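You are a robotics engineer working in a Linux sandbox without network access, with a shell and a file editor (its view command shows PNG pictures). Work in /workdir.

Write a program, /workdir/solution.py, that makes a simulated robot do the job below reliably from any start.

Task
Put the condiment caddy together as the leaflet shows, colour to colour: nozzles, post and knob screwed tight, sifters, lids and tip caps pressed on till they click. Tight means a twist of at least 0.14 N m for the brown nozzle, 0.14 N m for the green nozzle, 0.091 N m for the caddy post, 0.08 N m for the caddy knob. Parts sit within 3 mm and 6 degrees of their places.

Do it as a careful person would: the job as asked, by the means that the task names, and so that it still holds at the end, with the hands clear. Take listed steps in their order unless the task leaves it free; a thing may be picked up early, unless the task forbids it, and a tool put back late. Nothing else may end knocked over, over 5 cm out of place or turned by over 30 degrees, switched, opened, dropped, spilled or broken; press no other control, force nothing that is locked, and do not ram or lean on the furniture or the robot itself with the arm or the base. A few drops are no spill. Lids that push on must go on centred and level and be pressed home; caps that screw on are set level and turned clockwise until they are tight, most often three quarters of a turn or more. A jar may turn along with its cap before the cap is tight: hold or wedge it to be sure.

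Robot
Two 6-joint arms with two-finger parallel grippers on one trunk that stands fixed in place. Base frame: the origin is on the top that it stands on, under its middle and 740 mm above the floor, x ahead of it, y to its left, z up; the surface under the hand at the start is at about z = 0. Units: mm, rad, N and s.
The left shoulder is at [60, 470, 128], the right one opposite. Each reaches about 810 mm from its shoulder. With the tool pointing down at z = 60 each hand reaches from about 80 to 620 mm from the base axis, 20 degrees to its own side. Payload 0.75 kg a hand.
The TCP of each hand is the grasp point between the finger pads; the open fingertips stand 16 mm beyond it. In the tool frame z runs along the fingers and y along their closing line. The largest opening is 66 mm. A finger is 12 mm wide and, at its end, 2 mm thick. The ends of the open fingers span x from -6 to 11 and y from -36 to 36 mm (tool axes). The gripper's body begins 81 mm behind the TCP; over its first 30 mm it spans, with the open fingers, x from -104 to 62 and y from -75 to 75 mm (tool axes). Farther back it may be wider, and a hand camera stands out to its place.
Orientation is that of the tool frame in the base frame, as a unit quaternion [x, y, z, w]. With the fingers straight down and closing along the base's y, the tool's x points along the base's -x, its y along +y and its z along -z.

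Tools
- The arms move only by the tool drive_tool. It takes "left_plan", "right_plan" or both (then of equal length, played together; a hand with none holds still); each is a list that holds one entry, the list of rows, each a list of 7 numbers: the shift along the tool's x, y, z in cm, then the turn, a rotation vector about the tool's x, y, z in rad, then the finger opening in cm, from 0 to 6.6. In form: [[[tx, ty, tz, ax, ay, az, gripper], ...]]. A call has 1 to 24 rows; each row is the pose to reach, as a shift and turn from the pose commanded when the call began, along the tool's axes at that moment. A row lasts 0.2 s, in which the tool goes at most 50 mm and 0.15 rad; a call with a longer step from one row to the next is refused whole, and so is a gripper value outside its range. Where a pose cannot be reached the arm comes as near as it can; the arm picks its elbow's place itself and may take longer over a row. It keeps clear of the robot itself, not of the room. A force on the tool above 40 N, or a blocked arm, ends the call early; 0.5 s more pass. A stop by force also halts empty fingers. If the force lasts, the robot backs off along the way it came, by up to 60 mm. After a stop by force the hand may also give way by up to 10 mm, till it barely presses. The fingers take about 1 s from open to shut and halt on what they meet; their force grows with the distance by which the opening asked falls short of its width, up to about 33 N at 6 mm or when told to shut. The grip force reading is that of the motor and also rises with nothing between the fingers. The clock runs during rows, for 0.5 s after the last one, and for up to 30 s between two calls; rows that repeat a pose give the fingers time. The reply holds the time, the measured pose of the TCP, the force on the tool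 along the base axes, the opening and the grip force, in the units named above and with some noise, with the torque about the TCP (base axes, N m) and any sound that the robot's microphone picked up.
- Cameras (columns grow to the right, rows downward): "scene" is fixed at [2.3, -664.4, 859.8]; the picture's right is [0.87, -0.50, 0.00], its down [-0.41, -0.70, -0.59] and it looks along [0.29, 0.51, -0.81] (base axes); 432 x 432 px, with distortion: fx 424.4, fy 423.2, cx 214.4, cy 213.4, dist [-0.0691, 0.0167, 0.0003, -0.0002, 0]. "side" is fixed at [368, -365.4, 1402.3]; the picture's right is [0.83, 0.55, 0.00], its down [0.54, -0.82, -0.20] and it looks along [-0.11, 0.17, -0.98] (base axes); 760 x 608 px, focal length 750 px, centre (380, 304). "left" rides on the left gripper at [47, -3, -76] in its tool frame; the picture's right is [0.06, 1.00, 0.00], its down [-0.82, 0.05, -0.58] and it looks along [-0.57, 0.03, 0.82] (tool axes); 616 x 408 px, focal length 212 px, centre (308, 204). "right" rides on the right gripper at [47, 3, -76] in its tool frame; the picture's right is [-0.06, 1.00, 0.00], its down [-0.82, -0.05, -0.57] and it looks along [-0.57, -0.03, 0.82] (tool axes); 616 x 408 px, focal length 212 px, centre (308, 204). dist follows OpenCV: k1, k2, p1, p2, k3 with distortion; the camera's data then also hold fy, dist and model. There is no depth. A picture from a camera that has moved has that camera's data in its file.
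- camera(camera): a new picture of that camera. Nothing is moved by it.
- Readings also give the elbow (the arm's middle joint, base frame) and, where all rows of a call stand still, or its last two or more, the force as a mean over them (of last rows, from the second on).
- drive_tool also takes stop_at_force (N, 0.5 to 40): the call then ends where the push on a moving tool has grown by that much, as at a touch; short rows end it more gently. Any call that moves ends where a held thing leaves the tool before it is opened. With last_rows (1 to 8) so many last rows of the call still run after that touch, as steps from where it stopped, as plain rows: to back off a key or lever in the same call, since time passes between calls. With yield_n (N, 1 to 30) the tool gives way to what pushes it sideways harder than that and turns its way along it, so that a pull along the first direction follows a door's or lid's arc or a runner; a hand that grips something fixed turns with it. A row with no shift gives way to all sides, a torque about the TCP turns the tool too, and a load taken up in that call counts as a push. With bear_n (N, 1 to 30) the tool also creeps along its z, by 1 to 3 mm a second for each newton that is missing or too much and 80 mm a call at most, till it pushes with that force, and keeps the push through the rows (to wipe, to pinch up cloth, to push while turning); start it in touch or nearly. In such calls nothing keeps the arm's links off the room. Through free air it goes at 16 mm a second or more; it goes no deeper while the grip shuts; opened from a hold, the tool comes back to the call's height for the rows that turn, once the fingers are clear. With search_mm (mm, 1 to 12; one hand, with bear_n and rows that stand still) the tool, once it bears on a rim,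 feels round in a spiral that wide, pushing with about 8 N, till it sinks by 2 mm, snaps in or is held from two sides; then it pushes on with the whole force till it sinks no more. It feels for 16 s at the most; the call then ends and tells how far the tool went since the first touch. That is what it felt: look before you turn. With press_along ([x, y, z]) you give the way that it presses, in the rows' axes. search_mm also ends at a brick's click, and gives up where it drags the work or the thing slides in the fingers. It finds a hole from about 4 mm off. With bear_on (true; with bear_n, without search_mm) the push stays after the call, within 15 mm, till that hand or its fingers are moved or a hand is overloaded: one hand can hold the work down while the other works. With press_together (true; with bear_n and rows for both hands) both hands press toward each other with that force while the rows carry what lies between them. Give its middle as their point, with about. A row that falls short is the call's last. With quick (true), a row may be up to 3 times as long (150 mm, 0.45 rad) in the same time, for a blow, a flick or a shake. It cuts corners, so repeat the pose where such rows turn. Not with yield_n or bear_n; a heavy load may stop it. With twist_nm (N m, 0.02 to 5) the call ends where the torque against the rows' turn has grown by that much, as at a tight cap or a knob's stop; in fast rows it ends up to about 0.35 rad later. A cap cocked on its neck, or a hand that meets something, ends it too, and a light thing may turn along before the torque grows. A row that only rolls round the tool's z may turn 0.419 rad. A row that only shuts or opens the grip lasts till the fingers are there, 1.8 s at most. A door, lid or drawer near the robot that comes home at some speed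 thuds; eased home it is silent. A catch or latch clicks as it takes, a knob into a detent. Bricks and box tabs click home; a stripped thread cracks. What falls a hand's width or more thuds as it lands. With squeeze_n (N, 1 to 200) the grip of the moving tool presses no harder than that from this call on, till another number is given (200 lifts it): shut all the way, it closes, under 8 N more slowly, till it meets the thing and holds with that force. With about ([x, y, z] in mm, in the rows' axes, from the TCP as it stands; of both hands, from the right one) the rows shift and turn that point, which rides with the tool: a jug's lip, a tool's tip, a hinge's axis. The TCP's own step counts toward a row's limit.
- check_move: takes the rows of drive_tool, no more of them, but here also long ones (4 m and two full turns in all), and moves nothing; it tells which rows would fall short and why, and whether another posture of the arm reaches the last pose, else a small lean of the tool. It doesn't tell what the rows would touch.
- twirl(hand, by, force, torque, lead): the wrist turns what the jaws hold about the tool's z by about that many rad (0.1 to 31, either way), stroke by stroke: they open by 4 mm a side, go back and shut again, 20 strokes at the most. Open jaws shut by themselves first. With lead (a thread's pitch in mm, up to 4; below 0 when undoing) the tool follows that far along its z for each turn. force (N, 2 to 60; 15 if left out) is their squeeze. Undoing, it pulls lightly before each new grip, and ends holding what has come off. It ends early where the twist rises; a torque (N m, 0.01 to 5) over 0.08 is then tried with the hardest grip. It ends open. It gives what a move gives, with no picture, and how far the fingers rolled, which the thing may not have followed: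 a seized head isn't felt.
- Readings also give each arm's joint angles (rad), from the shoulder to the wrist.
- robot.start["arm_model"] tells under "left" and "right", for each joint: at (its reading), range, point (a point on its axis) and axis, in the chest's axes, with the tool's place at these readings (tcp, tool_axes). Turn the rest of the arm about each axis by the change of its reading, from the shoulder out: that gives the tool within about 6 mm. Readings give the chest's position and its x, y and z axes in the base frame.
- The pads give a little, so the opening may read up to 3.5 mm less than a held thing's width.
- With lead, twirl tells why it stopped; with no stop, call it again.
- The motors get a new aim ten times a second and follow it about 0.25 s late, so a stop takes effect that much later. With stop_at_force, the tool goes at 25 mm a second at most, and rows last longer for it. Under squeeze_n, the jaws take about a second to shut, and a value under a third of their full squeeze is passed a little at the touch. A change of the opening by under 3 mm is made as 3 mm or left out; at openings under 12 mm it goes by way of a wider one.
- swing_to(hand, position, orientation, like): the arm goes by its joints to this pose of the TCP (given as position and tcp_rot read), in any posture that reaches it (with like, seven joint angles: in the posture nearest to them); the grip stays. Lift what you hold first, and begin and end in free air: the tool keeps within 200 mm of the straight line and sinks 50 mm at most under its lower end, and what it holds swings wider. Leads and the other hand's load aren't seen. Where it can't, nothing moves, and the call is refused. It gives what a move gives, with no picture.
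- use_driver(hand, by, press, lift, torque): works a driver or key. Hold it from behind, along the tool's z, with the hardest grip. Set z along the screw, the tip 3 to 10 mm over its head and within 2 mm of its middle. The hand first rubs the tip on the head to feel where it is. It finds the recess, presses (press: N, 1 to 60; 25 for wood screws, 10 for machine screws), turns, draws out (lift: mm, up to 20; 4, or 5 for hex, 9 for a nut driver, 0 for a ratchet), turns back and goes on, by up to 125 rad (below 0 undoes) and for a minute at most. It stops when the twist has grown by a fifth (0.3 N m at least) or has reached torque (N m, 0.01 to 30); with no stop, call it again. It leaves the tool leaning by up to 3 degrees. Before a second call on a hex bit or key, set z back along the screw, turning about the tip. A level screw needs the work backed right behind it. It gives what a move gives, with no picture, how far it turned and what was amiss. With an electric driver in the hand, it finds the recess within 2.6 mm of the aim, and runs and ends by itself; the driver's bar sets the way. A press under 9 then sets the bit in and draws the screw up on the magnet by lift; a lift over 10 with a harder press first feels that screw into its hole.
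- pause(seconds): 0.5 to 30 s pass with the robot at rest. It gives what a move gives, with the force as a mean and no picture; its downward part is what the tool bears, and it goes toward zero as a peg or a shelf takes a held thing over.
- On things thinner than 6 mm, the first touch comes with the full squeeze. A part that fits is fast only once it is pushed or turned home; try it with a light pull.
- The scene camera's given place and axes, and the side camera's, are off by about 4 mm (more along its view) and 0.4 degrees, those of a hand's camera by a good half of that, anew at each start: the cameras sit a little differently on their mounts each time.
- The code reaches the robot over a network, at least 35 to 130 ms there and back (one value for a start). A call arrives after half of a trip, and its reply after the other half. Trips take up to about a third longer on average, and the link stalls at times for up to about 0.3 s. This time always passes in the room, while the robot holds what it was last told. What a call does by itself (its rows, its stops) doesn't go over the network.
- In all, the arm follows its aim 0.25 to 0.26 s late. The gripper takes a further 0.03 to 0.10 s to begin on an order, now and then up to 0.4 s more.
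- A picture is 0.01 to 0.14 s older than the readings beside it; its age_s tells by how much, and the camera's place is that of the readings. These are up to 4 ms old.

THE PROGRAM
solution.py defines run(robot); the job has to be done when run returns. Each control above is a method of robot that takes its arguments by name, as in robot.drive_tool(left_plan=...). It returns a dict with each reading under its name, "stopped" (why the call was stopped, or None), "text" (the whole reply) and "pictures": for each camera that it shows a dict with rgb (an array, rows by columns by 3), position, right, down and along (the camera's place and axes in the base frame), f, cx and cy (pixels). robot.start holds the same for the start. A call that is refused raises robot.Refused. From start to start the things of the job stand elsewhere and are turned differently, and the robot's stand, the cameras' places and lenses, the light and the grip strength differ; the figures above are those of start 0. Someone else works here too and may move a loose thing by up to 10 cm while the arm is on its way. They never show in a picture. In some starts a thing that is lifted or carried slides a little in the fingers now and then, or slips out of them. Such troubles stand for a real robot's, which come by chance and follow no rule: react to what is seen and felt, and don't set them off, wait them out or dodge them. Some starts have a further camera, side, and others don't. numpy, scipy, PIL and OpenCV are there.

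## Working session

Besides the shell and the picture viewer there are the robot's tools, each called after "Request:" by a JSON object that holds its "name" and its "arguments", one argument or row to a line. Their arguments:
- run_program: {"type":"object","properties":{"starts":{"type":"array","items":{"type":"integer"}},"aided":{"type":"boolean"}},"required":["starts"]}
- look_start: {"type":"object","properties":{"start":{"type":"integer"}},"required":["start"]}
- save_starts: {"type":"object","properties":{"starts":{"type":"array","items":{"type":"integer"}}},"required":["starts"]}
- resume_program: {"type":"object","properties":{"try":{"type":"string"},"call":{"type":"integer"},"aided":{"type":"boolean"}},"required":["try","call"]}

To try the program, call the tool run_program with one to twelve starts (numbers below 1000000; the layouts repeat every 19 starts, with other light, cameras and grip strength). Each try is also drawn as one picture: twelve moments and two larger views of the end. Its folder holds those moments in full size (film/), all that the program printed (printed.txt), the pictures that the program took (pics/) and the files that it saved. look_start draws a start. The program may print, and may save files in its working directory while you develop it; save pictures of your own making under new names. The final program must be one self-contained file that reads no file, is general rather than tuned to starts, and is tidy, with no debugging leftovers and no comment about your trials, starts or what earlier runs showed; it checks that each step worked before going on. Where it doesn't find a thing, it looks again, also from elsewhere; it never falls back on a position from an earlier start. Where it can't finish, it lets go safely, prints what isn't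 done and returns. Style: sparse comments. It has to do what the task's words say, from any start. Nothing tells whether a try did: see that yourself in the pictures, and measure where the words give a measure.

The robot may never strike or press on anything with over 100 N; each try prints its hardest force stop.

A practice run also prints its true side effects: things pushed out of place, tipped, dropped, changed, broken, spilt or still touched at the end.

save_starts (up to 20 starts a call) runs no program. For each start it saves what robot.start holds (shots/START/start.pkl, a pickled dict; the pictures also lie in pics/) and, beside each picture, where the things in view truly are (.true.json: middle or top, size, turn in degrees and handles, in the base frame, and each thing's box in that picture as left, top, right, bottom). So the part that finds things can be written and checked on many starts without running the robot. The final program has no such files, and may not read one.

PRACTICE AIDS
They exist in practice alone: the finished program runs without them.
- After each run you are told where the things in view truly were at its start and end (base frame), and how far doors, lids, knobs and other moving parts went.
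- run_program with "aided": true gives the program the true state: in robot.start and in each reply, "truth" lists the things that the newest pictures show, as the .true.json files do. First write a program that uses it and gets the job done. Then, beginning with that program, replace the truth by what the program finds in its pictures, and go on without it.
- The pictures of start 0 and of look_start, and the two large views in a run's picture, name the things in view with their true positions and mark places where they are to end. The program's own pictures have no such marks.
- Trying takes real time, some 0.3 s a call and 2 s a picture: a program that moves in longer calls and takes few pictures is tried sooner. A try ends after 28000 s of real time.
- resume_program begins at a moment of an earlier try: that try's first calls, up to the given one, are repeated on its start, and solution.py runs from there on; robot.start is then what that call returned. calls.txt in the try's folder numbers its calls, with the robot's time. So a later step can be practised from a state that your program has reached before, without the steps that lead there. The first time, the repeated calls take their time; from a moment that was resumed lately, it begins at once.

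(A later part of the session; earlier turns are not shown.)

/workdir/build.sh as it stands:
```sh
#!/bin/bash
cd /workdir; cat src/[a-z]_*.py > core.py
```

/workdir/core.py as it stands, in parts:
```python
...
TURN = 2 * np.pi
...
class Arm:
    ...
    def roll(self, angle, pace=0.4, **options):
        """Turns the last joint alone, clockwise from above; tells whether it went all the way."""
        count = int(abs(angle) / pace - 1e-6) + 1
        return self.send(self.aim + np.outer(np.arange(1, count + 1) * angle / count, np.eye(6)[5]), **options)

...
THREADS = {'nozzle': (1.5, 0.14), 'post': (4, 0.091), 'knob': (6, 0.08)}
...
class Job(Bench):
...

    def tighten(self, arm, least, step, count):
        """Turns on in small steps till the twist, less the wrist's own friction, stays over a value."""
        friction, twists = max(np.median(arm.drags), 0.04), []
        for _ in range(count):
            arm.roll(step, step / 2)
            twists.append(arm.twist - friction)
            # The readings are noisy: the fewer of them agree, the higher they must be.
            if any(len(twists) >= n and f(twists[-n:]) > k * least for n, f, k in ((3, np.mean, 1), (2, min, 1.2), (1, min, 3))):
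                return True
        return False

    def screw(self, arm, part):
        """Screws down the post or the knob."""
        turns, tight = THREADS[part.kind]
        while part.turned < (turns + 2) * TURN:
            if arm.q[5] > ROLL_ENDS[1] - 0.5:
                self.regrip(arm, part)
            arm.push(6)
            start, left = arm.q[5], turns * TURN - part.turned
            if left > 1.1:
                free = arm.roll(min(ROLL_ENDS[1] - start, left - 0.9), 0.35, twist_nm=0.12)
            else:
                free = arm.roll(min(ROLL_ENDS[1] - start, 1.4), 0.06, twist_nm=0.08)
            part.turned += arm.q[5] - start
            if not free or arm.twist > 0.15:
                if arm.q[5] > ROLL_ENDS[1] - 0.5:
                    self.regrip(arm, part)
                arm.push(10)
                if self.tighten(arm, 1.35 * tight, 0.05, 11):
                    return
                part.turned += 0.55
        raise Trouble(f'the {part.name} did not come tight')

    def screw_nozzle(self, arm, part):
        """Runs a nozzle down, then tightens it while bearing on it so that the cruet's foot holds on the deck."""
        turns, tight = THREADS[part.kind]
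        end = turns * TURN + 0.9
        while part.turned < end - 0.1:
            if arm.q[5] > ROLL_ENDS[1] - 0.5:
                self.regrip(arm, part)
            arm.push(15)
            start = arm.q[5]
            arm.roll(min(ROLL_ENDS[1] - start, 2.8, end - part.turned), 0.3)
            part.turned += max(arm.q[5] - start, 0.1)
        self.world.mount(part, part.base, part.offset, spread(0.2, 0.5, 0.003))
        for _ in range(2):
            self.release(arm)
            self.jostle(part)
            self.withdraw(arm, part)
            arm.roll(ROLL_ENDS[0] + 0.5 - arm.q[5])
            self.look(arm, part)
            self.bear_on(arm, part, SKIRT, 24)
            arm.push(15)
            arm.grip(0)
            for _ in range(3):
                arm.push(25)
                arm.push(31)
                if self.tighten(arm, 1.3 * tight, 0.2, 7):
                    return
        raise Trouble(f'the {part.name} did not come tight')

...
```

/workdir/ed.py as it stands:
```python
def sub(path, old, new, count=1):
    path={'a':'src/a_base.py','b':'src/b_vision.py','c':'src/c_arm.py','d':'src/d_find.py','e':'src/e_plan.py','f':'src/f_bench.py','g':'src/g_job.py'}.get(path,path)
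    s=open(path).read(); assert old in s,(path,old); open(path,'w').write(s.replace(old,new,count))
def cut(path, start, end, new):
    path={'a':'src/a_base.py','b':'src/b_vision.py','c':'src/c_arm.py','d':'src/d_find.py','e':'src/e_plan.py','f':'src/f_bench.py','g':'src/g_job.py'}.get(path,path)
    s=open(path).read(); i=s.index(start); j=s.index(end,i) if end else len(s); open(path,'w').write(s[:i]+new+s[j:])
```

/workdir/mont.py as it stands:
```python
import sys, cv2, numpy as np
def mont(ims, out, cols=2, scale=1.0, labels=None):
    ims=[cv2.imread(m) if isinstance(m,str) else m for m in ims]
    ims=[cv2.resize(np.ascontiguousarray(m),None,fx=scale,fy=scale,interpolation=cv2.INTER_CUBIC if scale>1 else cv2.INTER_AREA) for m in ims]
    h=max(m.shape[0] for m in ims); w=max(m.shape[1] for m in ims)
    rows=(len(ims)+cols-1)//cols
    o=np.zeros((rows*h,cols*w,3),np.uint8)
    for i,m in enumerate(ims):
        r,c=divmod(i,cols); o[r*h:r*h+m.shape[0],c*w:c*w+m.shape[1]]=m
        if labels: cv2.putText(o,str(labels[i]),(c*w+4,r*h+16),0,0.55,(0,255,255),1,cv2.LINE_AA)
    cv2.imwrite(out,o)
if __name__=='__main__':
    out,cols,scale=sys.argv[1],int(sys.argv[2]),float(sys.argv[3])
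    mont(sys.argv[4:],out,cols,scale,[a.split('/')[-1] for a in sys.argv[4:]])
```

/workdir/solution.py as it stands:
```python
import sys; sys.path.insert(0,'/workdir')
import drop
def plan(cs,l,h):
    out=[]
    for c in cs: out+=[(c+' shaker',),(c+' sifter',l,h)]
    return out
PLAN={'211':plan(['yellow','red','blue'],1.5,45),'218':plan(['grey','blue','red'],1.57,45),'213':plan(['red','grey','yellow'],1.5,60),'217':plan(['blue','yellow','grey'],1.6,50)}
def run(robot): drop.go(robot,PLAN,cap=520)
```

```bash
cd /workdir && cat src/b_vision.py; awk 'length>130' core.py | wc -l; wc core.py; ls runs/041_start98; head -c 900 runs/041_start98/calls.txt
```

```text
# ---------------------------------------------------------------- seeing

class Picture:
    """A hand camera's picture, with the joint readings that belong to it."""

    def __init__(self, arm, data):
        self.arm, self.f = arm, data['f']
        self.centre = np.array([data['cx'], data['cy']]) - 0.5
        place, axes = camera_pose(data)
        R = axes @ arm.mount[1].T
        self.q = refine(arm.q, place - R @ arm.mount[0] - arm.shoulder, R)
        self.rgb = cv2.GaussianBlur(data['rgb'].astype(np.float32), (0, 0), 0.6)
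        self.size = np.array(self.rgb.shape[1::-1])
        self.shift = np.zeros(6)
        self.fingers = arm.finger_outlines()
        self.mask()
        self.balance()

    def mask(self):
        """Marks where the fingers leave the view free."""
        self.free = np.ones(self.rgb.shape[:2], np.uint8)
        place, axes = self.arm.camera_in_tool()
        for sign, finger in zip((-1, 1), self.fingers):
            uv = self.pixels((finger - place) @ axes)
            far = [uv[3] + 3 * (uv[3] - uv[2]), (self.centre[0] + sign * 2000, 2000), uv[0] + (sign * 400, 10)]
            cv2.fillPoly(self.free, [np.vstack([uv, far]).round().astype(np.int32)], 0)
        self.free = cv2.erode(self.free, np.ones((7, 7)))

    def balance(self):
        """Scales the colours so that the trays are white and of value 1."""
        rgb, free, casts = self.rgb[::3, ::3] + 1, self.free[::3, ::3] > 0, self.arm.casts
        if len(casts) < 5:
            # The black fingers show the cast roughly, and twice as strongly as pale things do.
            dark = rgb[~free]
            dark = dark[dark[:, 1] <= np.median(dark[:, 1])].mean(0)
            rough = np.sqrt(dark / dark.mean()) * [0.98, 1, 1.02]
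            pale = rgb[free & (rgb.max(2) < 248)] / rough
            pale = pale[pale.min(1) > np.maximum(0.87 * pale.max(1), 0.75 * np.percentile(pale.max(1), 70))]
            if len(pale) > 300:
                pale = pale[pale[:, 2] >= np.median(pale[:, 2])]
                rough = rough * np.median(pale / pale.mean(1, keepdims=True), 0)
            casts.append(rough)
        plain = self.rgb / np.median(casts, 0)
        # A channel at its limit is taken to be as bright as the brightest.
        plain += np.clip((self.rgb - 246) / 7, 0, 1) * (plain.max(2, keepdims=True) - plain)
        self.plain = (plain / np.percentile(plain[::3, ::3][free].max(1), 88)).astype(np.float32)

    def pose(self):
        p, R = self.arm.pose(self.q)
        place, axes = self.arm.camera_in_tool()
        return p + R @ place + self.shift[:3], rot(self.shift[3:]) @ R @ axes

    def pixels(self, local):
        return self.f * local[..., :2] / np.maximum(local[..., 2:], 1) + self.centre

    def project(self, X):
        eye, axes = self.pose()
        return self.pixels((X - eye) @ axes)

    def shows(self, uv):
        return sample(self.free, uv, cv2.INTER_NEAREST) > 0


def camera_pose(data):
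    u, _, v = np.linalg.svd(np.array([data['right'], data['down'], data['along']], float).T)
    return np.array(data['position'], float), u @ v


def sample(image, uv, how=cv2.INTER_LINEAR, outside=0.0):
    grid = np.ascontiguousarray(uv, np.float32)
    out = cv2.remap(image, grid.reshape(-1, 1 if grid.ndim < 3 else grid.shape[-2], 2), None, how, borderValue=outside)
    return out.reshape(grid.shape[:-1] + image.shape[2:])


SOFT = 0.35


class Edges:
    """The edges that a picture shows near those expected of a thing at a pose."""

    def __init__(self, pic, thing, p, R, others, spread):
        eye, axes = pic.pose()
        X, T, N, outline, colours = thing.edges((eye - p) @ R, 3.2 / pic.f)
        outline &= colours != 'faint'
        X, T, N = p + X @ R.T, T @ R.T, N @ R.T
        local = (X - eye) @ axes
        uv = pic.pixels(local)
        keep = (local[:, 2] > 25) & (uv > 4).all(1) & (uv < pic.size - 5).all(1)
        solids = [(thing, (p, R))] + [(other, other.pose()) for other in others]
        if thing.kind != 'fingers':
            keep &= pic.shows(uv)
            for solid, pose in solids:
                if keep.any():
                    keep[keep] = ~solid.hides((X + 0.25 * N)[keep], eye, pose=pose)
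        X, T, N, outline, colours, local, uv = (a[keep] for a in (X, T, N, outline, colours, local, uv))
        self.count, self.uv, self.outline = len(X), uv, outline
        if self.count < 10:
            return
        across = np.cross(T, X - eye)
        across *= np.sign((across * N).sum(1) + 1e-9)[:, None]
        # An outline before a ground of its own colour shows no better than an inner edge.
        behind = X + 1.5 * unit(across) + 250 * unit(X - eye)
        for solid, pose in solids:
            if any(colour in colours for _, _, colour in solid.pieces):
                outline &= ~solid.hides(behind, eye, colours, pose)
        normal = (across @ axes)[:, :2]
        across *= (pic.f / local[:, 2] / (norm(normal) + 1e-9))[:, None]
        normal = unit(normal)
        # From close by, the outlines' own errors count for more than a pixel.
        unsharp = np.hypot(1, SOFT * pic.f / local[:, 2:])
        self.J = np.c_[across, np.cross(X - p, across)] / unsharp
        spreads = np.sqrt(((self.J @ spread) * self.J).sum(1))
        self.spread = spreads.max()
        reach = np.ceil(np.clip(2.5 * spreads * unsharp[:, 0], 2.2 * unsharp[:, 0], 22).max())
        s = np.arange(-reach - 2.5, reach + 2.6, 0.5)
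        line = uv[:, None] + normal[:, None] * s[:, None]
        rgb = sum(sample(pic.plain, line + k * normal[:, None, ::-1] * [1, -1], cv2.INTER_CUBIC) for k in (-1, 0, 1)) / 3
        r, g, b = np.moveaxis(rgb[:, 5:-3] - rgb[:, 3:-5], 2, 0)
        slope = np.sqrt(((r + g + b) / 3) ** 2 + (r - g) ** 2 + ((r + g) / 2 - b) ** 2)
        before, mid, after = slope[:, :-2], slope[:, 1:-1], slope[:, 2:]
        weight = (mid >= before) * (mid > after) * mid ** 2 / (mid ** 2 + 0.03 ** 2)
        favour = 0.6 + 0.4 * mid / (mid + 0.08)
        weight[~outline] *= 0.7
        for colour in set(colours[outline]) - {None}:
            mine = outline & (colours == colour)
            like = likeness(rgb[mine], colour)
            weight[mine] *= 0.15 + 0.85 * np.maximum(like[:, :-10], like[:, 2:-8])
            favour[mine] *= 1 - 0.5 * like[:, 9:-1]
        place = (s[5:-5] + 0.25 * np.clip((after - before) / np.maximum(2 * mid - before - after, 1e-9), -1, 1)) / unsharp
        best = np.argsort(-weight * favour, 1)[:, :int(2 + reach // 3)]
        self.place, self.weight, self.favour = (np.take_along_axis(a, best, 1) for a in (place, weight * favour, favour))

    def match(self, shifts, blur):
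        miss = (shifts @ self.J.T)[..., None] - self.place
        return self.weight / (1 + 0.5 * (miss / blur) ** 2) ** 2

    def settle(self, shift, prior, origin, blurs):
        """Pulls a pose shift onto the edges; gives it with the edges' information on it."""
        for blur in blurs:
            fit = self.match(shift, blur)
            pick = fit.argmax(1)[:, None]
            w, place = np.take_along_axis(fit, pick, 1)[:, 0], np.take_along_axis(self.place, pick, 1)[:, 0]
            w = w / (0.6 + blur ** 2)
            info, pull = self.J.T @ (self.J * w[:, None]), self.J.T @ (w * place)
            shift = origin + prior @ np.linalg.solve(np.eye(6) + info @ prior, pull - info @ origin)
        return shift, info, pull

    def search(self, prior):
        """The best shift among many that are drawn from the prior."""
        size, axes = np.linalg.eigh(prior)
        draws = DRAWS[:60 if self.spread < 1.5 else None]
        shifts = (draws * np.sqrt(np.maximum(size, 0))) @ axes.T
        blur = max(0.9, self.spread / 4)
        scores = self.match(shifts, blur).max(2).sum(1) - 0.5 * (draws ** 2).sum(1)
        inverse_prior = np.linalg.inv(prior + 1e-9 * np.eye(6))
        tries = [self.settle(shifts[i], prior, np.zeros(6), np.geomspace(blur, 0.6, 6))[0]
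                 for i in np.argsort(-scores)[:3 if self.spread < 1.5 else 8]]
        return max(tries, key=lambda x: self.match(x, 0.6).max(1).sum() - 0.5 * x @ inverse_prior @ x)

    def quality(self, shift):
        """How much of the outline is there, and on how many points that rests. Inner edges count where they show."""
        match = (self.match(shift, 0.9) / self.favour).max(1)
        evidence = np.where(self.outline, 1, 0.1 + 0.3 * match).sum()
        return match @ np.where(self.outline, 1, 0.4) / evidence, evidence


DRAWS = np.random.default_rng(1).normal(size=(900, 6)) * np.linspace(0, 1.3, 900)[:, None] ** 0.25


class World:
    """The filter. Its state: 18 errors for each arm, 6 for the picture in work, 6 for each thing."""

    ARM = np.diag(np.square([0.05] * 6 + [6] * 3 + [0.006] * 3 + [2.5] * 3 + [0.006] * 3))
    PICTURE = slice(36, 42)

    def __init__(self, arms):
        self.arms, self.things, self.lost = arms, [], set()
        self.P = np.zeros((42, 42))
        self.P[:18, :18] = self.P[18:36, 18:36] = self.ARM

    def save(self):
        return self.P.copy(), [arm.errors.copy() for arm in self.arms], [(t, t.p, t.R) for t in self.things]

    def restore(self, saved):
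        P, errors, poses = saved
        self.P[:len(P), :len(P)] = P
        for arm, values in zip(self.arms, errors):
            arm.errors = values
        self.things = [thing for thing, _, _ in poses]
        for thing, p, R in poses:
            thing.p, thing.R = p, R

    def forget(self, slot, cov):
        self.P[slot] = 0
        self.P[:, slot] = 0
        self.P[slot, slot] = cov

    def put(self, thing, p, R, cov, hand=None):
        """Starts tracking a thing anew at a pose."""
        if thing.slot is None:
            thing.slot = slice(len(self.P), len(self.P) + 6)
            self.P = np.pad(self.P, (0, 6))
        if thing not in self.things:
            self.things.append(thing)
        self.lost.discard(thing)
        thing.support = None
        thing.p, thing.R, thing.hand = np.array(p, float), R, hand
        self.forget(thing.slot, cov)

    def mount(self, thing, base, offset, cov):
        """Starts tracking a thing that stands on another, at an offset in that one's frame."""
        self.put(thing, base.p + base.R @ offset, base.R, cov)
        A = carry(thing.p - base.p)
        self.P[thing.slot] = A @ self.P[base.slot]
        self.P[:, thing.slot] = self.P[:, base.slot] @ A.T
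        self.P[thing.slot, thing.slot] += cov
        thing.support = base

    def lose(self, thing):
        """Stops tracking a thing. If it was not in a hand, its last place is still kept clear."""
        if thing in self.things:
            self.things.remove(thing)
        if not thing.hand:
            self.lost.add(thing)
        thing.p, thing.R = thing.pose()
        thing.hand = thing.support = None

    def borne(self, base):
        """A thing and all that stands on it."""
        return [base] + [t for child in self.things if child.support is base for t in self.borne(child)]

    def stir(self, base, cov):
        """Allows for a thing having moved, together with what it bears."""
        A = np.zeros((len(self.P), 6))
        for thing in self.borne(base):
            A[thing.slot] = carry(thing.p - base.p)
        self.P += A @ cov @ A.T

    def gain(self, pic, thing, p):
        """How the state moves a thing at p against a picture's camera."""
        arm = pic.arm
        tip, R = arm.pose(pic.q)
        eye = pic.pose()[0]
        G = np.zeros((6, len(self.P)))

        def rigid(axes, pivot):
            return np.block([[axes, np.cross(axes.T, p - pivot).T], [0 * EYE, axes]])

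        G[:, arm.slot.start + 12:arm.slot.stop] = -rigid(R, eye)
        if thing.hand is None:
            axes, places = arm.joints(pic.q)
            G[:, arm.slot.start:arm.slot.start + 6] = -np.c_[np.cross(axes, p - places), axes].T
            G[:, arm.slot.start + 6:arm.slot.start + 12] = -rigid(EYE, arm.shoulder)
            G[:, self.PICTURE] = -rigid(EYE, eye)
        if thing.slot:
            G[:, thing.slot] = np.eye(6) if thing.hand is None else np.kron(np.eye(2), R)
        return G

    def update(self, pic, G, info, pull):
        PG = self.P @ G.T
        K = PG @ np.linalg.inv(np.eye(len(G)) + info @ G @ PG)
        step = K @ pull
        self.P -= K @ info @ PG.T
        self.P = (self.P + self.P.T) / 2
        pic.shift += step[self.PICTURE]
        for arm in self.arms:
            arm.errors += step[arm.slot]
        for thing in self.things:
            thing.p, thing.R = thing.p + step[thing.slot][:3], rot(step[thing.slot][3:]) @ thing.R

    def pose_in(self, pic, thing):
        """A thing's pose; one in the camera's own hand keeps its place against that camera."""
        if thing.hand is not pic.arm:
            return thing.pose()
        eye, axes = pic.pose()
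        place, mount = pic.arm.camera_in_tool()
        R = axes @ mount.T
        return eye + R @ (thing.p - place), R @ thing.R

    def fit(self, pic, thing, p, R, prior):
        """Fits a thing to a picture: quality, number of edge points, shift, information and pull."""
        others = [t for t in self.things if t is not thing and t.pieces]
        edges = Edges(pic, thing, p, R, others, prior)
        if edges.count < 10:
            return None
        first = edges.search(prior)
        edges = Edges(pic, thing, p + first[:3], rot(first[3:]) @ R, others, 0 * prior)
        if edges.count < 10:
            return None
        shift, info, pull = edges.settle(np.zeros(6), prior, -first, (0.9, 0.7, 0.6, 0.6))
        floor = np.linalg.inv(np.eye(6) + info @ spread(0.12, 0.2, 0.12 / thing.extent, 0.12 / thing.extent))
        return *edges.quality(shift), first + shift, floor @ info, floor @ (pull + info @ first)

    def track(self, pic, thing, least=0.42):
        """Updates the state from one thing; gives how well it was seen, or None if it is not in view."""
        p, R = self.pose_in(pic, thing)
        G = self.gain(pic, thing, p)
        fit = self.fit(pic, thing, p, R, G @ self.P @ G.T)
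        if fit is None:
            return None
        quality, count, _, info, pull = fit
        if quality > least + 1.5 / count:
            self.update(pic, G, info, pull)
        return quality if count >= 12 else None

    def follow(self, pic, thing):
        """Tracks a thing, and where it shows poorly, allows for it having been nudged."""
        quality = self.track(pic, thing)
        if quality is None or quality > 0.45:
            return quality
        saved, place, root = self.save(), thing.p, thing.root()
        self.stir(root, root.leeway(2 if root.support else 5))
        again = self.track(pic, thing, max(quality + 0.08, 0.45))
        if (thing.p != place).any():
            return again
        self.restore(saved)
        return quality

    def begin(self, pic):
        pic.shift[:] = 0
        self.forget(self.PICTURE, spread(0.35, 0.35, 0.0018, 0.0018))

    def observe(self, pic, focus=None):
        """Tracks all things in a picture, the large ones first."""
        self.begin(pic)
        things = [t for t in self.things if not t.hand]
        things.sort(key=lambda t: (t.kind != 'caddy', t.kind != 'tray', np.trace(self.P[t.slot, t.slot])))
        return {t: (self.follow if t is focus or t.kind == 'caddy' else self.track)(pic, t) for t in things}


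def carry(lever):
    """How a small rigid motion shows at a point that is a lever away."""
    return np.block([[EYE, np.cross(EYE, lever).T], [0 * EYE, EYE]])
0
 2089 13276 98785 core.py
calls.txt
film
film.png
pics
printed.txt
solution.py
1 2.6 s drive_tool
2 4.2 s drive_tool
3 4.2 s camera
4 5.7 s drive_tool
5 5.7 s camera
6 8.5 s drive_tool
7 8.6 s camera
8 11.0 s drive_tool
9 11.1 s camera
10 13.5 s drive_tool
11 13.6 s camera
12 16.0 s drive_tool
13 18.4 s drive_tool
14 18.4 s camera
15 21.2 s drive_tool
16 21.5 s camera
17 24.1 s drive_tool
18 24.2 s camera
19 26.6 s drive_tool
20 26.6 s camera
21 29.1 s drive_tool
22 29.1 s camera
23 43.7 s drive_tool
24 43.8 s camera
25 44.7 s drive_tool
26 44.7 s camera
27 46.6 s drive_tool
28 48.0 s drive_tool
29 49.3 s drive_tool
30 49.4 s camera
31 54.3 s drive_tool
32 54.4 s camera
33 56.2 s drive_tool
34 56.3 s camera
35 57.3 s drive_tool
36 58.2 s drive_tool
37 59.2 s drive_tool
38 60.2 s drive_tool
39 61.5 s drive_tool
40 62.5 s drive_tool
41 63.5 s drive_tool
42 64.4 s drive_tool
43 65.6 s drive_tool
44 66.6 s drive_tool
45 68.8 s drive_tool
46 68.8 s camera
47 72.1 s driv
```

```bash
cd /workdir && python3 - <<'EOF'
from ed import *
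cut('g','    def tighten(self','    def screw(self','''    def tighten(self, arm, part, margin, step, count):
        """Turns on in small steps till the twist, less the wrist's own friction, stays over that asked for."""
        least, friction, twists = margin * THREADS[part.kind][1], max(np.median(arm.drags), 0.04), []
        for _ in range(count):
            arm.roll(step, step / 2)
            twists.append(arm.twist - friction)
            # The readings are noisy: the fewer of them agree, the higher they must be.
            for n, summary, factor in ((3, np.mean, 1), (2, min, 1.2), (1, min, 3)):
                if len(twists) >= n and (twist := summary(twists[-n:])) > factor * least:
                    print(f'The {part.name} is tight at {twist:.2f} N m.')
                    return True
        return False

''')
sub('g','''        turns, tight = THREADS[part.kind]
        while part.turned < (turns + 2)''','''        turns = THREADS[part.kind][0]
        while part.turned < (turns + 2)''')
sub('g','self.tighten(arm, 1.35 * tight, 0.05, 11)','self.tighten(arm, part, 1.35, 0.05, 11)')
sub('g','''        turns, tight = THREADS[part.kind]
        end = turns * TURN + 0.9
''','''        end = THREADS[part.kind][0] * TURN + 0.9
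''')
sub('g','self.tighten(arm, 1.3 * tight, 0.2, 7)','self.tighten(arm, part, 1.3, 0.2, 7)')
EOF
./build.sh; grep -n "tight\b" core.py | cut -c1-140; diff <(cat src_v6/[a-z]_*.py) core.py | grep -c '^[<>]'; python3 dry.py s 5; cp core.py solution.py; cp -r src src_v7
```

```text
1239:# Turns of the thread, and the twist that makes it tight.
1901:                    print(f'The {part.name} is tight at {twist:.2f} N m.')
1925:        raise Trouble(f'the {part.name} did not come tight')
1952:        raise Trouble(f'the {part.name} did not come tight')
104
5 grasps 26    [(-4.3, None, 'install>bring_near>move', 'caddy', 'ball4', '6/13')] 9s
```

Request:
{"name": "run_program", "arguments": {
  "starts": [304,309,316,320]
}}

```text
start 304: the program ran to its end; ended at 1225 s after 967 calls; force stops 0; side effects: none; picture: runs/046_start304/film.png
truly, at the start (base frame, mm): condiment caddy middle [364.0, -137.0, 16.0], turned -100.0 degrees; blue salt shaker middle [424.0, 240.0, 38.0], turned -102.0 degrees; grey pepper shaker middle [424.0, -380.0, 38.0], turned -78.0 degrees; brown soy sauce cruet middle [424.0, -450.0, 59.0], turned -114.0 degrees; red chilli shaker middle [415.0, 171.0, 38.0], turned -122.0 degrees; yellow garlic shaker middle [350.0, -520.0, 38.0], turned -78.0 degrees; green vinegar cruet middle [380.0, 89.0, 59.0], turned 111.0 degrees; blue sifter middle [284.0, -396.0, 11.0], turned 34.0 degrees; blue shaker lid middle [265.0, 101.0, 14.0], turned -26.0 degrees; grey sifter middle [276.0, 170.0, 11.0], turned 90.0 degrees; grey shaker lid middle [346.0, -293.0, 14.0], turned 167.0 degrees; brown nozzle middle [276.0, 30.0, 22.0], turned 90.0 degrees; brown tip cap middle [276.0, -450.0, 17.0], turned 90.0 degrees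; red sifter middle [350.0, -450.0, 11.0], turned 90.0 degrees; red shaker lid middle [267.0, -317.0, 14.0], turned 165.0 degrees; yellow sifter middle [360.0, 17.0, 11.0], turned 141.0 degrees
truly, at the end (base frame, mm): condiment caddy middle [364.0, -139.0, 16.0], turned -101.0 degrees; blue salt shaker middle [319.0, -99.0, 50.0], turned -57.0 degrees; grey pepper shaker middle [307.0, -157.0, 50.0], turned -18.0 degrees; brown soy sauce cruet middle [410.0, -178.0, 71.0], turned -138.0 degrees; red chilli shaker middle [353.0, -197.0, 50.0], turned -154.0 degrees; yellow garlic shaker middle [375.0, -80.0, 50.0], turned -80.0 degrees; green vinegar cruet middle [420.0, -120.0, 71.0], turned 23.0 degrees; blue sifter middle [319.0, -99.0, 81.0], turned 18.0 degrees; blue shaker lid middle [319.0, -99.0, 87.0], turned -11.0 degrees; grey sifter middle [307.0, -157.0, 81.0], turned 90.0 degrees; grey shaker lid middle [307.0, -157.0, 87.0], turned 61.0 degrees; brown nozzle middle [410.0, -178.0, 132.0], turned 30.0 degrees; brown tip cap middle [410.0, -178.0, 142.0], turned 89.0 degrees; red sifter middle [353.0, -197.0, 81.0], turned 103.0 degrees; red shaker lid middle [353.0, -197.0, 87.0], turned 164.0 degrees; yellow sifter middle [375.0, -80.0, 81.0], turned 49.0 degrees
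The green nozzle is tight at 0.24 N m.
The brown nozzle is tight at 0.22 N m.
The post is tight at 0.17 N m.
The knob is tight at 0.16 N m.
The caddy is put together.

start 309: the program ran to its end; ended at 1234 s after 992 calls; force stops 0; side effects: none; picture: runs/046_start309/film.png
truly, at the start (base frame, mm): condiment caddy middle [364.0, -2.0, 16.0], turned -91.0 degrees; blue salt shaker middle [424.0, 390.0, 38.0], turned -102.0 degrees; grey pepper shaker middle [424.0, -230.0, 38.0], turned -78.0 degrees; brown soy sauce cruet middle [424.0, -300.0, 59.0], turned -114.0 degrees; red chilli shaker middle [343.0, 291.0, 38.0], turned -10.0 degrees; yellow garlic shaker middle [350.0, -370.0, 38.0], turned -78.0 degrees; green vinegar cruet middle [410.0, 223.0, 59.0], turned -16.0 degrees; blue sifter middle [276.0, -230.0, 11.0], turned 90.0 degrees; blue shaker lid middle [276.0, 250.0, 14.0], turned 90.0 degrees; grey sifter middle [260.0, 315.0, 11.0], turned -100.0 degrees; grey shaker lid middle [379.0, -168.0, 14.0], turned 178.0 degrees; brown nozzle middle [407.0, 307.0, 22.0], turned -178.0 degrees; brown tip cap middle [276.0, -300.0, 17.0], turned 90.0 degrees; red sifter middle [350.0, -300.0, 11.0], turned 90.0 degrees; red shaker lid middle [276.0, -160.0, 14.0], turned 90.0 degrees; yellow sifter middle [306.0, 163.0, 11.0], turned 84.0 degrees
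truly, at the end (base frame, mm): condiment caddy middle [306.0, 23.0, 16.0], turned -101.0 degrees; blue salt shaker middle [259.0, 62.0, 50.0], turned -60.0 degrees; grey pepper shaker middle [249.0, 4.0, 50.0], turned -21.0 degrees; brown soy sauce cruet middle [351.0, -16.0, 71.0], turned -136.0 degrees; red chilli shaker middle [293.0, -36.0, 50.0], turned -14.0 degrees; yellow garlic shaker middle [317.0, 83.0, 50.0], turned -80.0 degrees; green vinegar cruet middle [362.0, 42.0, 71.0], turned -104.0 degrees; blue sifter middle [259.0, 62.0, 81.0], turned 87.0 degrees; blue shaker lid middle [259.0, 62.0, 87.0], turned 118.0 degrees; grey sifter middle [249.0, 4.0, 81.0], turned -102.0 degrees; grey shaker lid middle [249.0, 4.0, 87.0], turned 40.0 degrees; brown nozzle middle [351.0, -16.0, 132.0], turned 128.0 degrees; brown tip cap middle [351.0, -16.0, 142.0], turned 88.0 degrees; red sifter middle [293.0, -36.0, 81.0], turned 102.0 degrees; red shaker lid middle [293.0, -36.0, 87.0], turned 117.0 degrees; yellow sifter middle [317.0, 83.0, 81.0], turned 156.0 degrees
The green nozzle is tight at 0.19 N m.
The brown nozzle is tight at 0.24 N m.
The post is tight at 0.15 N m.
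The knob is tight at 0.11 N m.
The caddy is put together.

start 316: the program ran to its end; ended at 1375 s after 1070 calls; force stops 0; side effects: none; picture: runs/046_start316/film.png
truly, at the start (base frame, mm): condiment caddy middle [341.0, -147.0, 16.0], turned -91.0 degrees; blue salt shaker middle [424.0, 240.0, 38.0], turned -102.0 degrees; grey pepper shaker middle [424.0, -380.0, 38.0], turned -78.0 degrees; brown soy sauce cruet middle [424.0, -450.0, 59.0], turned -114.0 degrees; red chilli shaker middle [386.0, 167.0, 38.0], turned -171.0 degrees; yellow garlic shaker middle [350.0, -520.0, 38.0], turned -78.0 degrees; green vinegar cruet middle [424.0, 100.0, 59.0], turned -66.0 degrees; blue sifter middle [279.0, -415.0, 11.0], turned -28.0 degrees; blue shaker lid middle [269.0, 83.0, 14.0], turned 179.0 degrees; grey sifter middle [295.0, 171.0, 11.0], turned -20.0 degrees; grey shaker lid middle [350.0, -310.0, 14.0], turned 90.0 degrees; brown nozzle middle [290.0, 28.0, 22.0], turned 104.0 degrees; brown tip cap middle [428.0, -279.0, 13.0], turned -178.0 degrees; red sifter middle [350.0, -450.0, 11.0], turned 90.0 degrees; red shaker lid middle [276.0, -310.0, 14.0], turned 90.0 degrees; yellow sifter middle [350.0, 100.0, 11.0], turned 90.0 degrees
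truly, at the end (base frame, mm): condiment caddy middle [340.0, -148.0, 16.0], turned -91.0 degrees; blue salt shaker middle [289.0, -116.0, 50.0], turned -58.0 degrees; grey pepper shaker middle [288.0, -176.0, 50.0], turned -18.0 degrees; brown soy sauce cruet middle [392.0, -180.0, 71.0], turned -124.0 degrees; red chilli shaker middle [340.0, -207.0, 50.0], turned -140.0 degrees; yellow garlic shaker middle [342.0, -87.0, 50.0], turned -78.0 degrees; green vinegar cruet middle [393.0, -120.0, 71.0], turned -148.0 degrees; blue shaker lid middle [289.0, -116.0, 87.0], turned 44.0 degrees; grey sifter middle [288.0, -176.0, 81.0], turned -23.0 degrees; grey shaker lid middle [288.0, -176.0, 87.0], turned 134.0 degrees; brown nozzle middle [392.0, -180.0, 132.0], turned 35.0 degrees; brown tip cap middle [392.0, -180.0, 142.0], turned -76.0 degrees; red sifter middle [340.0, -207.0, 81.0], turned 105.0 degrees; red shaker lid middle [340.0, -207.0, 87.0], turned 119.0 degrees; yellow sifter middle [342.0, -87.0, 81.0], turned 105.0 degrees; yellow shaker lid middle [342.0, -87.0, 87.0], turned 120.0 degrees
The green nozzle is tight at 0.24 N m.
The brown nozzle is tight at 0.23 N m.
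The post is tight at 0.17 N m.
The knob is tight at 0.17 N m.
The caddy is put together.

start 320: the program ran to its end; ended at 1280 s after 994 calls; force stops 0; side effects: none; picture: runs/046_start320/film.png
truly, at the start (base frame, mm): condiment caddy middle [309.0, 60.0, 16.0], turned -81.0 degrees; blue salt shaker middle [374.0, 440.0, 38.0], turned -102.0 degrees; grey pepper shaker middle [374.0, -180.0, 38.0], turned -78.0 degrees; brown soy sauce cruet middle [374.0, -250.0, 59.0], turned -114.0 degrees; red chilli shaker middle [293.0, 351.0, 38.0], turned -129.0 degrees; yellow garlic shaker middle [300.0, -320.0, 38.0], turned -78.0 degrees; green vinegar cruet middle [374.0, 300.0, 59.0], turned -66.0 degrees; blue sifter middle [243.0, -172.0, 11.0], turned -85.0 degrees; blue shaker lid middle [226.0, 300.0, 14.0], turned 90.0 degrees; grey sifter middle [226.0, 370.0, 11.0], turned 90.0 degrees; grey shaker lid middle [300.0, -110.0, 14.0], turned 90.0 degrees; brown nozzle middle [226.0, 230.0, 22.0], turned 90.0 degrees; brown tip cap middle [245.0, -225.0, 13.0], turned 12.0 degrees; red sifter middle [300.0, -250.0, 11.0], turned 90.0 degrees; red shaker lid middle [226.0, -110.0, 14.0], turned 90.0 degrees; yellow sifter middle [374.0, 212.0, 11.0], turned -40.0 degrees
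truly, at the end (base frame, mm): condiment caddy middle [307.0, 63.0, 16.0], turned -82.0 degrees; blue salt shaker middle [251.0, 86.0, 50.0], turned -43.0 degrees; grey pepper shaker middle [260.0, 27.0, 50.0], turned -19.0 degrees; brown soy sauce cruet middle [362.0, 40.0, 71.0], turned -131.0 degrees; red chilli shaker middle [316.0, 4.0, 50.0], turned -129.0 degrees; yellow garlic shaker middle [298.0, 122.0, 50.0], turned -80.0 degrees; green vinegar cruet middle [353.0, 100.0, 71.0], turned -150.0 degrees; blue sifter middle [251.0, 86.0, 81.0], turned -70.0 degrees; blue shaker lid middle [251.0, 86.0, 87.0], turned 149.0 degrees; grey sifter middle [260.0, 27.0, 81.0], turned 89.0 degrees; grey shaker lid middle [260.0, 27.0, 87.0], turned 134.0 degrees; brown nozzle middle [362.0, 40.0, 132.0], turned -71.0 degrees; brown tip cap middle [362.0, 40.0, 142.0], turned -15.0 degrees; red sifter middle [316.0, 4.0, 81.0], turned 104.0 degrees; red shaker lid middle [316.0, 4.0, 87.0], turned 120.0 degrees; yellow sifter middle [298.0, 122.0, 81.0], turned 34.0 degrees
The green nozzle is tight at 0.23 N m.
The brown nozzle is tight at 0.19 N m.
The post is tight at 0.16 N m.
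The knob is tight at 0.17 N m.
The caddy is put together.
```

```bash
cd /workdir && cat endv.py && python3 endv.py 046
```

```text
import cv2,glob,numpy as np,sys
ims=[]
for r in sorted(sum((glob.glob('runs/'+a+'*') for a in sys.argv[1:]),[])):
    im=cv2.imread(sorted(glob.glob(r+'/film/*'))[-1]); h,w=im.shape[:2]
    hsv=cv2.cvtColor(im,cv2.COLOR_BGR2HSV); g=((hsv[...,0]>38)&(hsv[...,0]<85)&(hsv[...,1]>90)&(hsv[...,2]>50)).astype(np.float32)
    g=cv2.GaussianBlur(g,(0,0),5); y,x=np.unravel_index(g.argmax(),g.shape)
    c=cv2.resize(cv2.getRectSubPix(im,(110,110),(float(x+8),float(y+10))),None,fx=3,fy=3,interpolation=cv2.INTER_CUBIC); cv2.putText(c,r[5:],(3,14),0,.5,(255,255,255)); ims.append(c)
while len(ims)%4: ims.append(0*ims[0])
cv2.imwrite('v/a.png',np.vstack([np.hstack(ims[i:i+4]) for i in range(0,len(ims),4)]))
```

View /workdir/v/a.png

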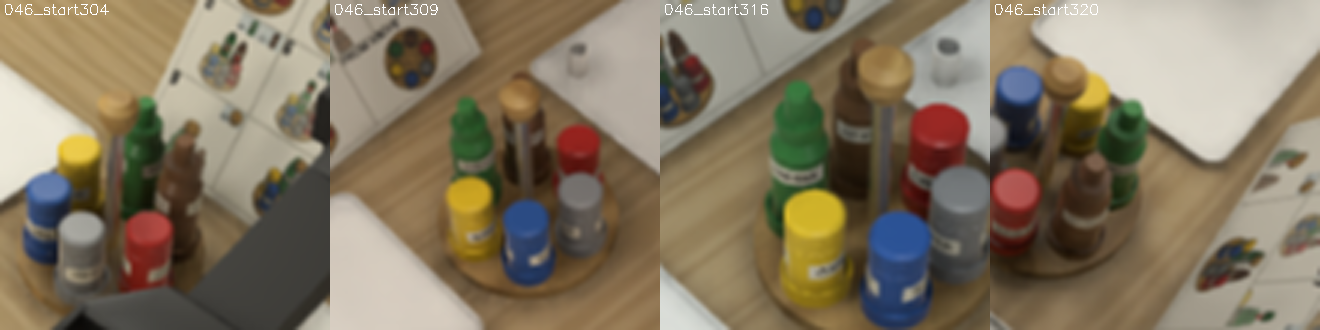

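Request:
{"name": "run_program", "arguments": {
  "starts": [343,348,383,406]
}}

```text
start 343: the program ran to its end; ended at 1297 s after 967 calls; force stops 0; side effects: none; picture: runs/047_start343/film.png
truly, at the start (base frame, mm): condiment caddy middle [256.0, 48.0, 16.0], turned 93.0 degrees; blue salt shaker middle [374.0, 440.0, 38.0], turned -102.0 degrees; grey pepper shaker middle [374.0, -180.0, 38.0], turned -78.0 degrees; brown soy sauce cruet middle [374.0, -250.0, 59.0], turned -114.0 degrees; red chilli shaker middle [293.0, 348.0, 38.0], turned -173.0 degrees; yellow garlic shaker middle [300.0, -320.0, 38.0], turned -78.0 degrees; green vinegar cruet middle [374.0, 300.0, 59.0], turned -66.0 degrees; blue sifter middle [226.0, -180.0, 11.0], turned 90.0 degrees; blue shaker lid middle [384.0, 373.0, 14.0], turned -29.0 degrees; grey sifter middle [226.0, 370.0, 11.0], turned 90.0 degrees; grey shaker lid middle [300.0, -110.0, 14.0], turned 90.0 degrees; brown nozzle middle [249.0, 227.0, 22.0], turned -70.0 degrees; brown tip cap middle [226.0, -250.0, 17.0], turned 90.0 degrees; red sifter middle [300.0, -250.0, 11.0], turned 90.0 degrees; red shaker lid middle [211.0, -98.0, 14.0], turned 4.0 degrees; yellow sifter middle [357.0, 227.0, 11.0], turned 148.0 degrees
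truly, at the end (base frame, mm): condiment caddy middle [255.0, 50.0, 16.0], turned 94.0 degrees; blue salt shaker middle [309.0, 23.0, 50.0], turned -47.0 degrees; grey pepper shaker middle [305.0, 82.0, 50.0], turned -19.0 degrees; brown soy sauce cruet middle [201.0, 77.0, 71.0], turned -140.0 degrees; red chilli shaker middle [251.0, 110.0, 50.0], turned -171.0 degrees; yellow garlic shaker middle [259.0, -9.0, 50.0], turned -77.0 degrees; green vinegar cruet middle [205.0, 16.0, 71.0], turned -136.0 degrees; blue sifter middle [309.0, 23.0, 81.0], turned 90.0 degrees; blue shaker lid middle [309.0, 23.0, 87.0], turned -28.0 degrees; grey sifter middle [305.0, 82.0, 81.0], turned 91.0 degrees; grey shaker lid middle [305.0, 82.0, 87.0], turned 136.0 degrees; brown nozzle middle [201.0, 77.0, 132.0], turned 131.0 degrees; brown tip cap middle [201.0, 77.0, 142.0], turned 91.0 degrees; red sifter middle [251.0, 110.0, 81.0], turned 107.0 degrees; red shaker lid middle [251.0, 110.0, 87.0], turned -145.0 degrees; yellow sifter middle [259.0, -9.0, 81.0], turned 104.0 degrees
The green nozzle is tight at 0.24 N m.
The brown nozzle is tight at 0.24 N m.
The post is tight at 0.14 N m.
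The knob is tight at 0.27 N m.
The caddy is put together.

start 348: the program ran to its end; ended at 1240 s after 1000 calls; force stops 0; side effects: none; picture: runs/047_start348/film.png
truly, at the start (base frame, mm): condiment caddy middle [347.0, 3.0, 16.0], turned -86.0 degrees; blue salt shaker middle [424.0, 390.0, 38.0], turned -102.0 degrees; grey pepper shaker middle [424.0, -230.0, 38.0], turned -78.0 degrees; brown soy sauce cruet middle [424.0, -300.0, 59.0], turned -114.0 degrees; red chilli shaker middle [350.0, 320.0, 38.0], turned -78.0 degrees; yellow garlic shaker middle [350.0, -370.0, 38.0], turned -78.0 degrees; green vinegar cruet middle [425.0, 296.0, 59.0], turned -147.0 degrees; blue sifter middle [276.0, -230.0, 11.0], turned 90.0 degrees; blue shaker lid middle [434.0, 170.0, 14.0], turned -167.0 degrees; grey sifter middle [259.0, 314.0, 11.0], turned 147.0 degrees; grey shaker lid middle [367.0, -163.0, 14.0], turned -36.0 degrees; brown nozzle middle [265.0, 233.0, 22.0], turned -1.0 degrees; brown tip cap middle [276.0, -300.0, 17.0], turned 90.0 degrees; red sifter middle [350.0, -300.0, 11.0], turned 90.0 degrees; red shaker lid middle [276.0, -160.0, 14.0], turned 90.0 degrees; yellow sifter middle [350.0, 250.0, 11.0], turned 90.0 degrees
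truly, at the end (base frame, mm): condiment caddy middle [309.0, 24.0, 16.0], turned -99.0 degrees; blue salt shaker middle [263.0, 62.0, 50.0], turned -60.0 degrees; grey pepper shaker middle [253.0, 2.0, 50.0], turned -21.0 degrees; brown soy sauce cruet middle [355.0, -15.0, 71.0], turned -135.0 degrees; red chilli shaker middle [299.0, -36.0, 50.0], turned -80.0 degrees; yellow garlic shaker middle [319.0, 84.0, 50.0], turned -81.0 degrees; green vinegar cruet middle [364.0, 46.0, 71.0], turned 121.0 degrees; blue shaker lid middle [263.0, 62.0, 87.0], turned -94.0 degrees; grey sifter middle [253.0, 2.0, 81.0], turned 144.0 degrees; grey shaker lid middle [253.0, 2.0, 87.0], turned 171.0 degrees; brown nozzle middle [355.0, -15.0, 132.0], turned -49.0 degrees; brown tip cap middle [355.0, -15.0, 142.0], turned 87.0 degrees; red sifter middle [299.0, -36.0, 81.0], turned 102.0 degrees; red shaker lid middle [299.0, -36.0, 87.0], turned 117.0 degrees; yellow sifter middle [319.0, 84.0, 81.0], turned 88.0 degrees; yellow shaker lid middle [319.0, 84.0, 87.0], turned 117.0 degrees
The green nozzle is tight at 0.21 N m.
The brown nozzle is tight at 0.22 N m.
The post is tight at 0.15 N m.
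The knob is tight at 0.15 N m.
The caddy is put together.

start 383: the program ran to its end; ended at 1358 s after 1069 calls; force stops 0; side effects: none; picture: runs/047_start383/film.png
truly, at the start (base frame, mm): condiment caddy middle [338.0, -138.0, 16.0], turned -95.0 degrees; blue salt shaker middle [424.0, 240.0, 38.0], turned -102.0 degrees; grey pepper shaker middle [424.0, -380.0, 38.0], turned -78.0 degrees; brown soy sauce cruet middle [424.0, -450.0, 59.0], turned -114.0 degrees; red chilli shaker middle [375.0, 171.0, 38.0], turned 91.0 degrees; yellow garlic shaker middle [350.0, -520.0, 38.0], turned -78.0 degrees; green vinegar cruet middle [424.0, 100.0, 59.0], turned -66.0 degrees; blue sifter middle [276.0, -380.0, 11.0], turned 90.0 degrees; blue shaker lid middle [331.0, 90.0, 14.0], turned 18.0 degrees; grey sifter middle [276.0, 170.0, 11.0], turned 90.0 degrees; grey shaker lid middle [376.0, -295.0, 14.0], turned 162.0 degrees; brown nozzle middle [254.0, 30.0, 22.0], turned -169.0 degrees; brown tip cap middle [276.0, -450.0, 17.0], turned 90.0 degrees; red sifter middle [350.0, -450.0, 11.0], turned 90.0 degrees; red shaker lid middle [259.0, -295.0, 14.0], turned -25.0 degrees; yellow sifter middle [401.0, 18.0, 11.0], turned -53.0 degrees
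truly, at the end (base frame, mm): condiment caddy middle [337.0, -139.0, 16.0], turned -95.0 degrees; blue salt shaker middle [288.0, -104.0, 50.0], turned -59.0 degrees; grey pepper shaker middle [282.0, -164.0, 50.0], turned -18.0 degrees; brown soy sauce cruet middle [387.0, -173.0, 71.0], turned -135.0 degrees; red chilli shaker middle [331.0, -200.0, 50.0], turned 107.0 degrees; yellow garlic shaker middle [342.0, -79.0, 50.0], turned -78.0 degrees; green vinegar cruet middle [392.0, -113.0, 71.0], turned -142.0 degrees; blue sifter middle [288.0, -104.0, 81.0], turned 90.0 degrees; blue shaker lid middle [288.0, -104.0, 87.0], turned 93.0 degrees; grey sifter middle [282.0, -164.0, 81.0], turned 90.0 degrees; grey shaker lid middle [282.0, -164.0, 87.0], turned 27.0 degrees; brown nozzle middle [387.0, -173.0, 132.0], turned -47.0 degrees; brown tip cap middle [387.0, -173.0, 142.0], turned 89.0 degrees; red sifter middle [331.0, -200.0, 81.0], turned 74.0 degrees; red shaker lid middle [331.0, -200.0, 87.0], turned -161.0 degrees; yellow sifter middle [342.0, -79.0, 81.0], turned 6.0 degrees
The green nozzle is tight at 0.24 N m.
The brown nozzle is tight at 0.22 N m.
The post is tight at 0.15 N m.
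The knob is tight at 0.17 N m.
The caddy is put together.

start 406: the program ran to its end; ended at 1335 s after 1041 calls; force stops 0; side effects: none; picture: runs/047_start406/film.png
truly, at the start (base frame, mm): condiment caddy middle [296.0, 58.0, 16.0], turned -95.0 degrees; blue salt shaker middle [374.0, 440.0, 38.0], turned -102.0 degrees; grey pepper shaker middle [374.0, -180.0, 38.0], turned -78.0 degrees; brown soy sauce cruet middle [374.0, -250.0, 59.0], turned -114.0 degrees; red chilli shaker middle [232.0, 279.0, 38.0], turned 130.0 degrees; yellow garlic shaker middle [300.0, -320.0, 38.0], turned -78.0 degrees; green vinegar cruet middle [374.0, 300.0, 59.0], turned -66.0 degrees; blue sifter middle [226.0, -180.0, 11.0], turned 90.0 degrees; blue shaker lid middle [358.0, 226.0, 14.0], turned 164.0 degrees; grey sifter middle [210.0, 377.0, 11.0], turned 32.0 degrees; grey shaker lid middle [300.0, -110.0, 14.0], turned 90.0 degrees; brown nozzle middle [203.0, 214.0, 22.0], turned -113.0 degrees; brown tip cap middle [282.0, -204.0, 13.0], turned -118.0 degrees; red sifter middle [300.0, -250.0, 11.0], turned 90.0 degrees; red shaker lid middle [223.0, -100.0, 14.0], turned 39.0 degrees; yellow sifter middle [300.0, 300.0, 11.0], turned 90.0 degrees
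truly, at the end (base frame, mm): condiment caddy middle [295.0, 62.0, 16.0], turned -94.0 degrees; blue salt shaker middle [247.0, 96.0, 50.0], turned -57.0 degrees; grey pepper shaker middle [241.0, 37.0, 50.0], turned -17.0 degrees; brown soy sauce cruet middle [344.0, 28.0, 71.0], turned -138.0 degrees; red chilli shaker middle [291.0, 1.0, 50.0], turned 133.0 degrees; yellow garlic shaker middle [300.0, 123.0, 50.0], turned -76.0 degrees; green vinegar cruet middle [348.0, 88.0, 71.0], turned -151.0 degrees; blue sifter middle [247.0, 96.0, 81.0], turned 91.0 degrees; blue shaker lid middle [247.0, 96.0, 87.0], turned 166.0 degrees; grey sifter middle [241.0, 37.0, 81.0], turned 19.0 degrees; grey shaker lid middle [241.0, 37.0, 87.0], turned 136.0 degrees; brown nozzle middle [344.0, 28.0, 132.0], turned -134.0 degrees; brown tip cap middle [344.0, 28.0, 142.0], turned -15.0 degrees; red sifter middle [291.0, 1.0, 81.0], turned 108.0 degrees; red shaker lid middle [291.0, 1.0, 87.0], turned -80.0 degrees; yellow sifter middle [300.0, 123.0, 81.0], turned 106.0 degrees
The green nozzle is tight at 0.21 N m.
The brown nozzle is tight at 0.21 N m.
The post is tight at 0.14 N m.
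The knob is tight at 0.15 N m.
The caddy is put together.
```

```bash
cd /workdir && python3 endv.py 047
```

```text
(no output)
```

View /workdir/v/a.png

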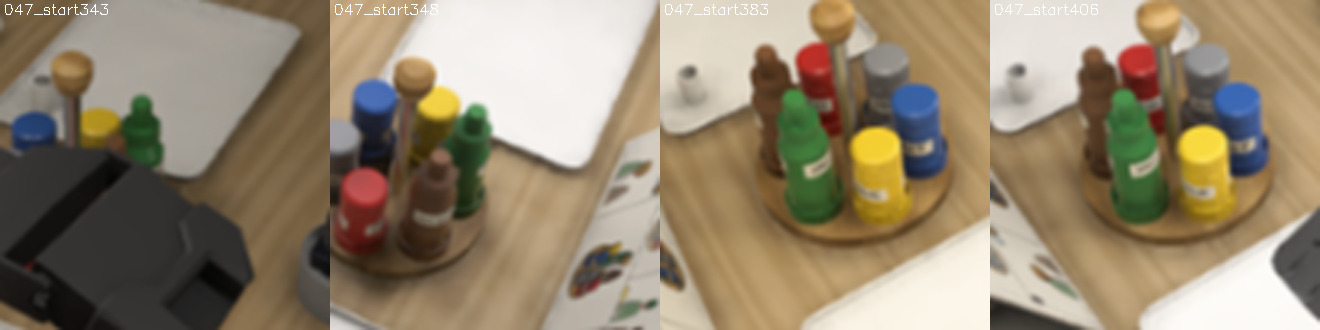

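```bash
cd /workdir && python3 mont.py v/b.png 2 1 $(ls runs/047_start343/pics/*.png | tail -2)
```

```text
(no output)
```

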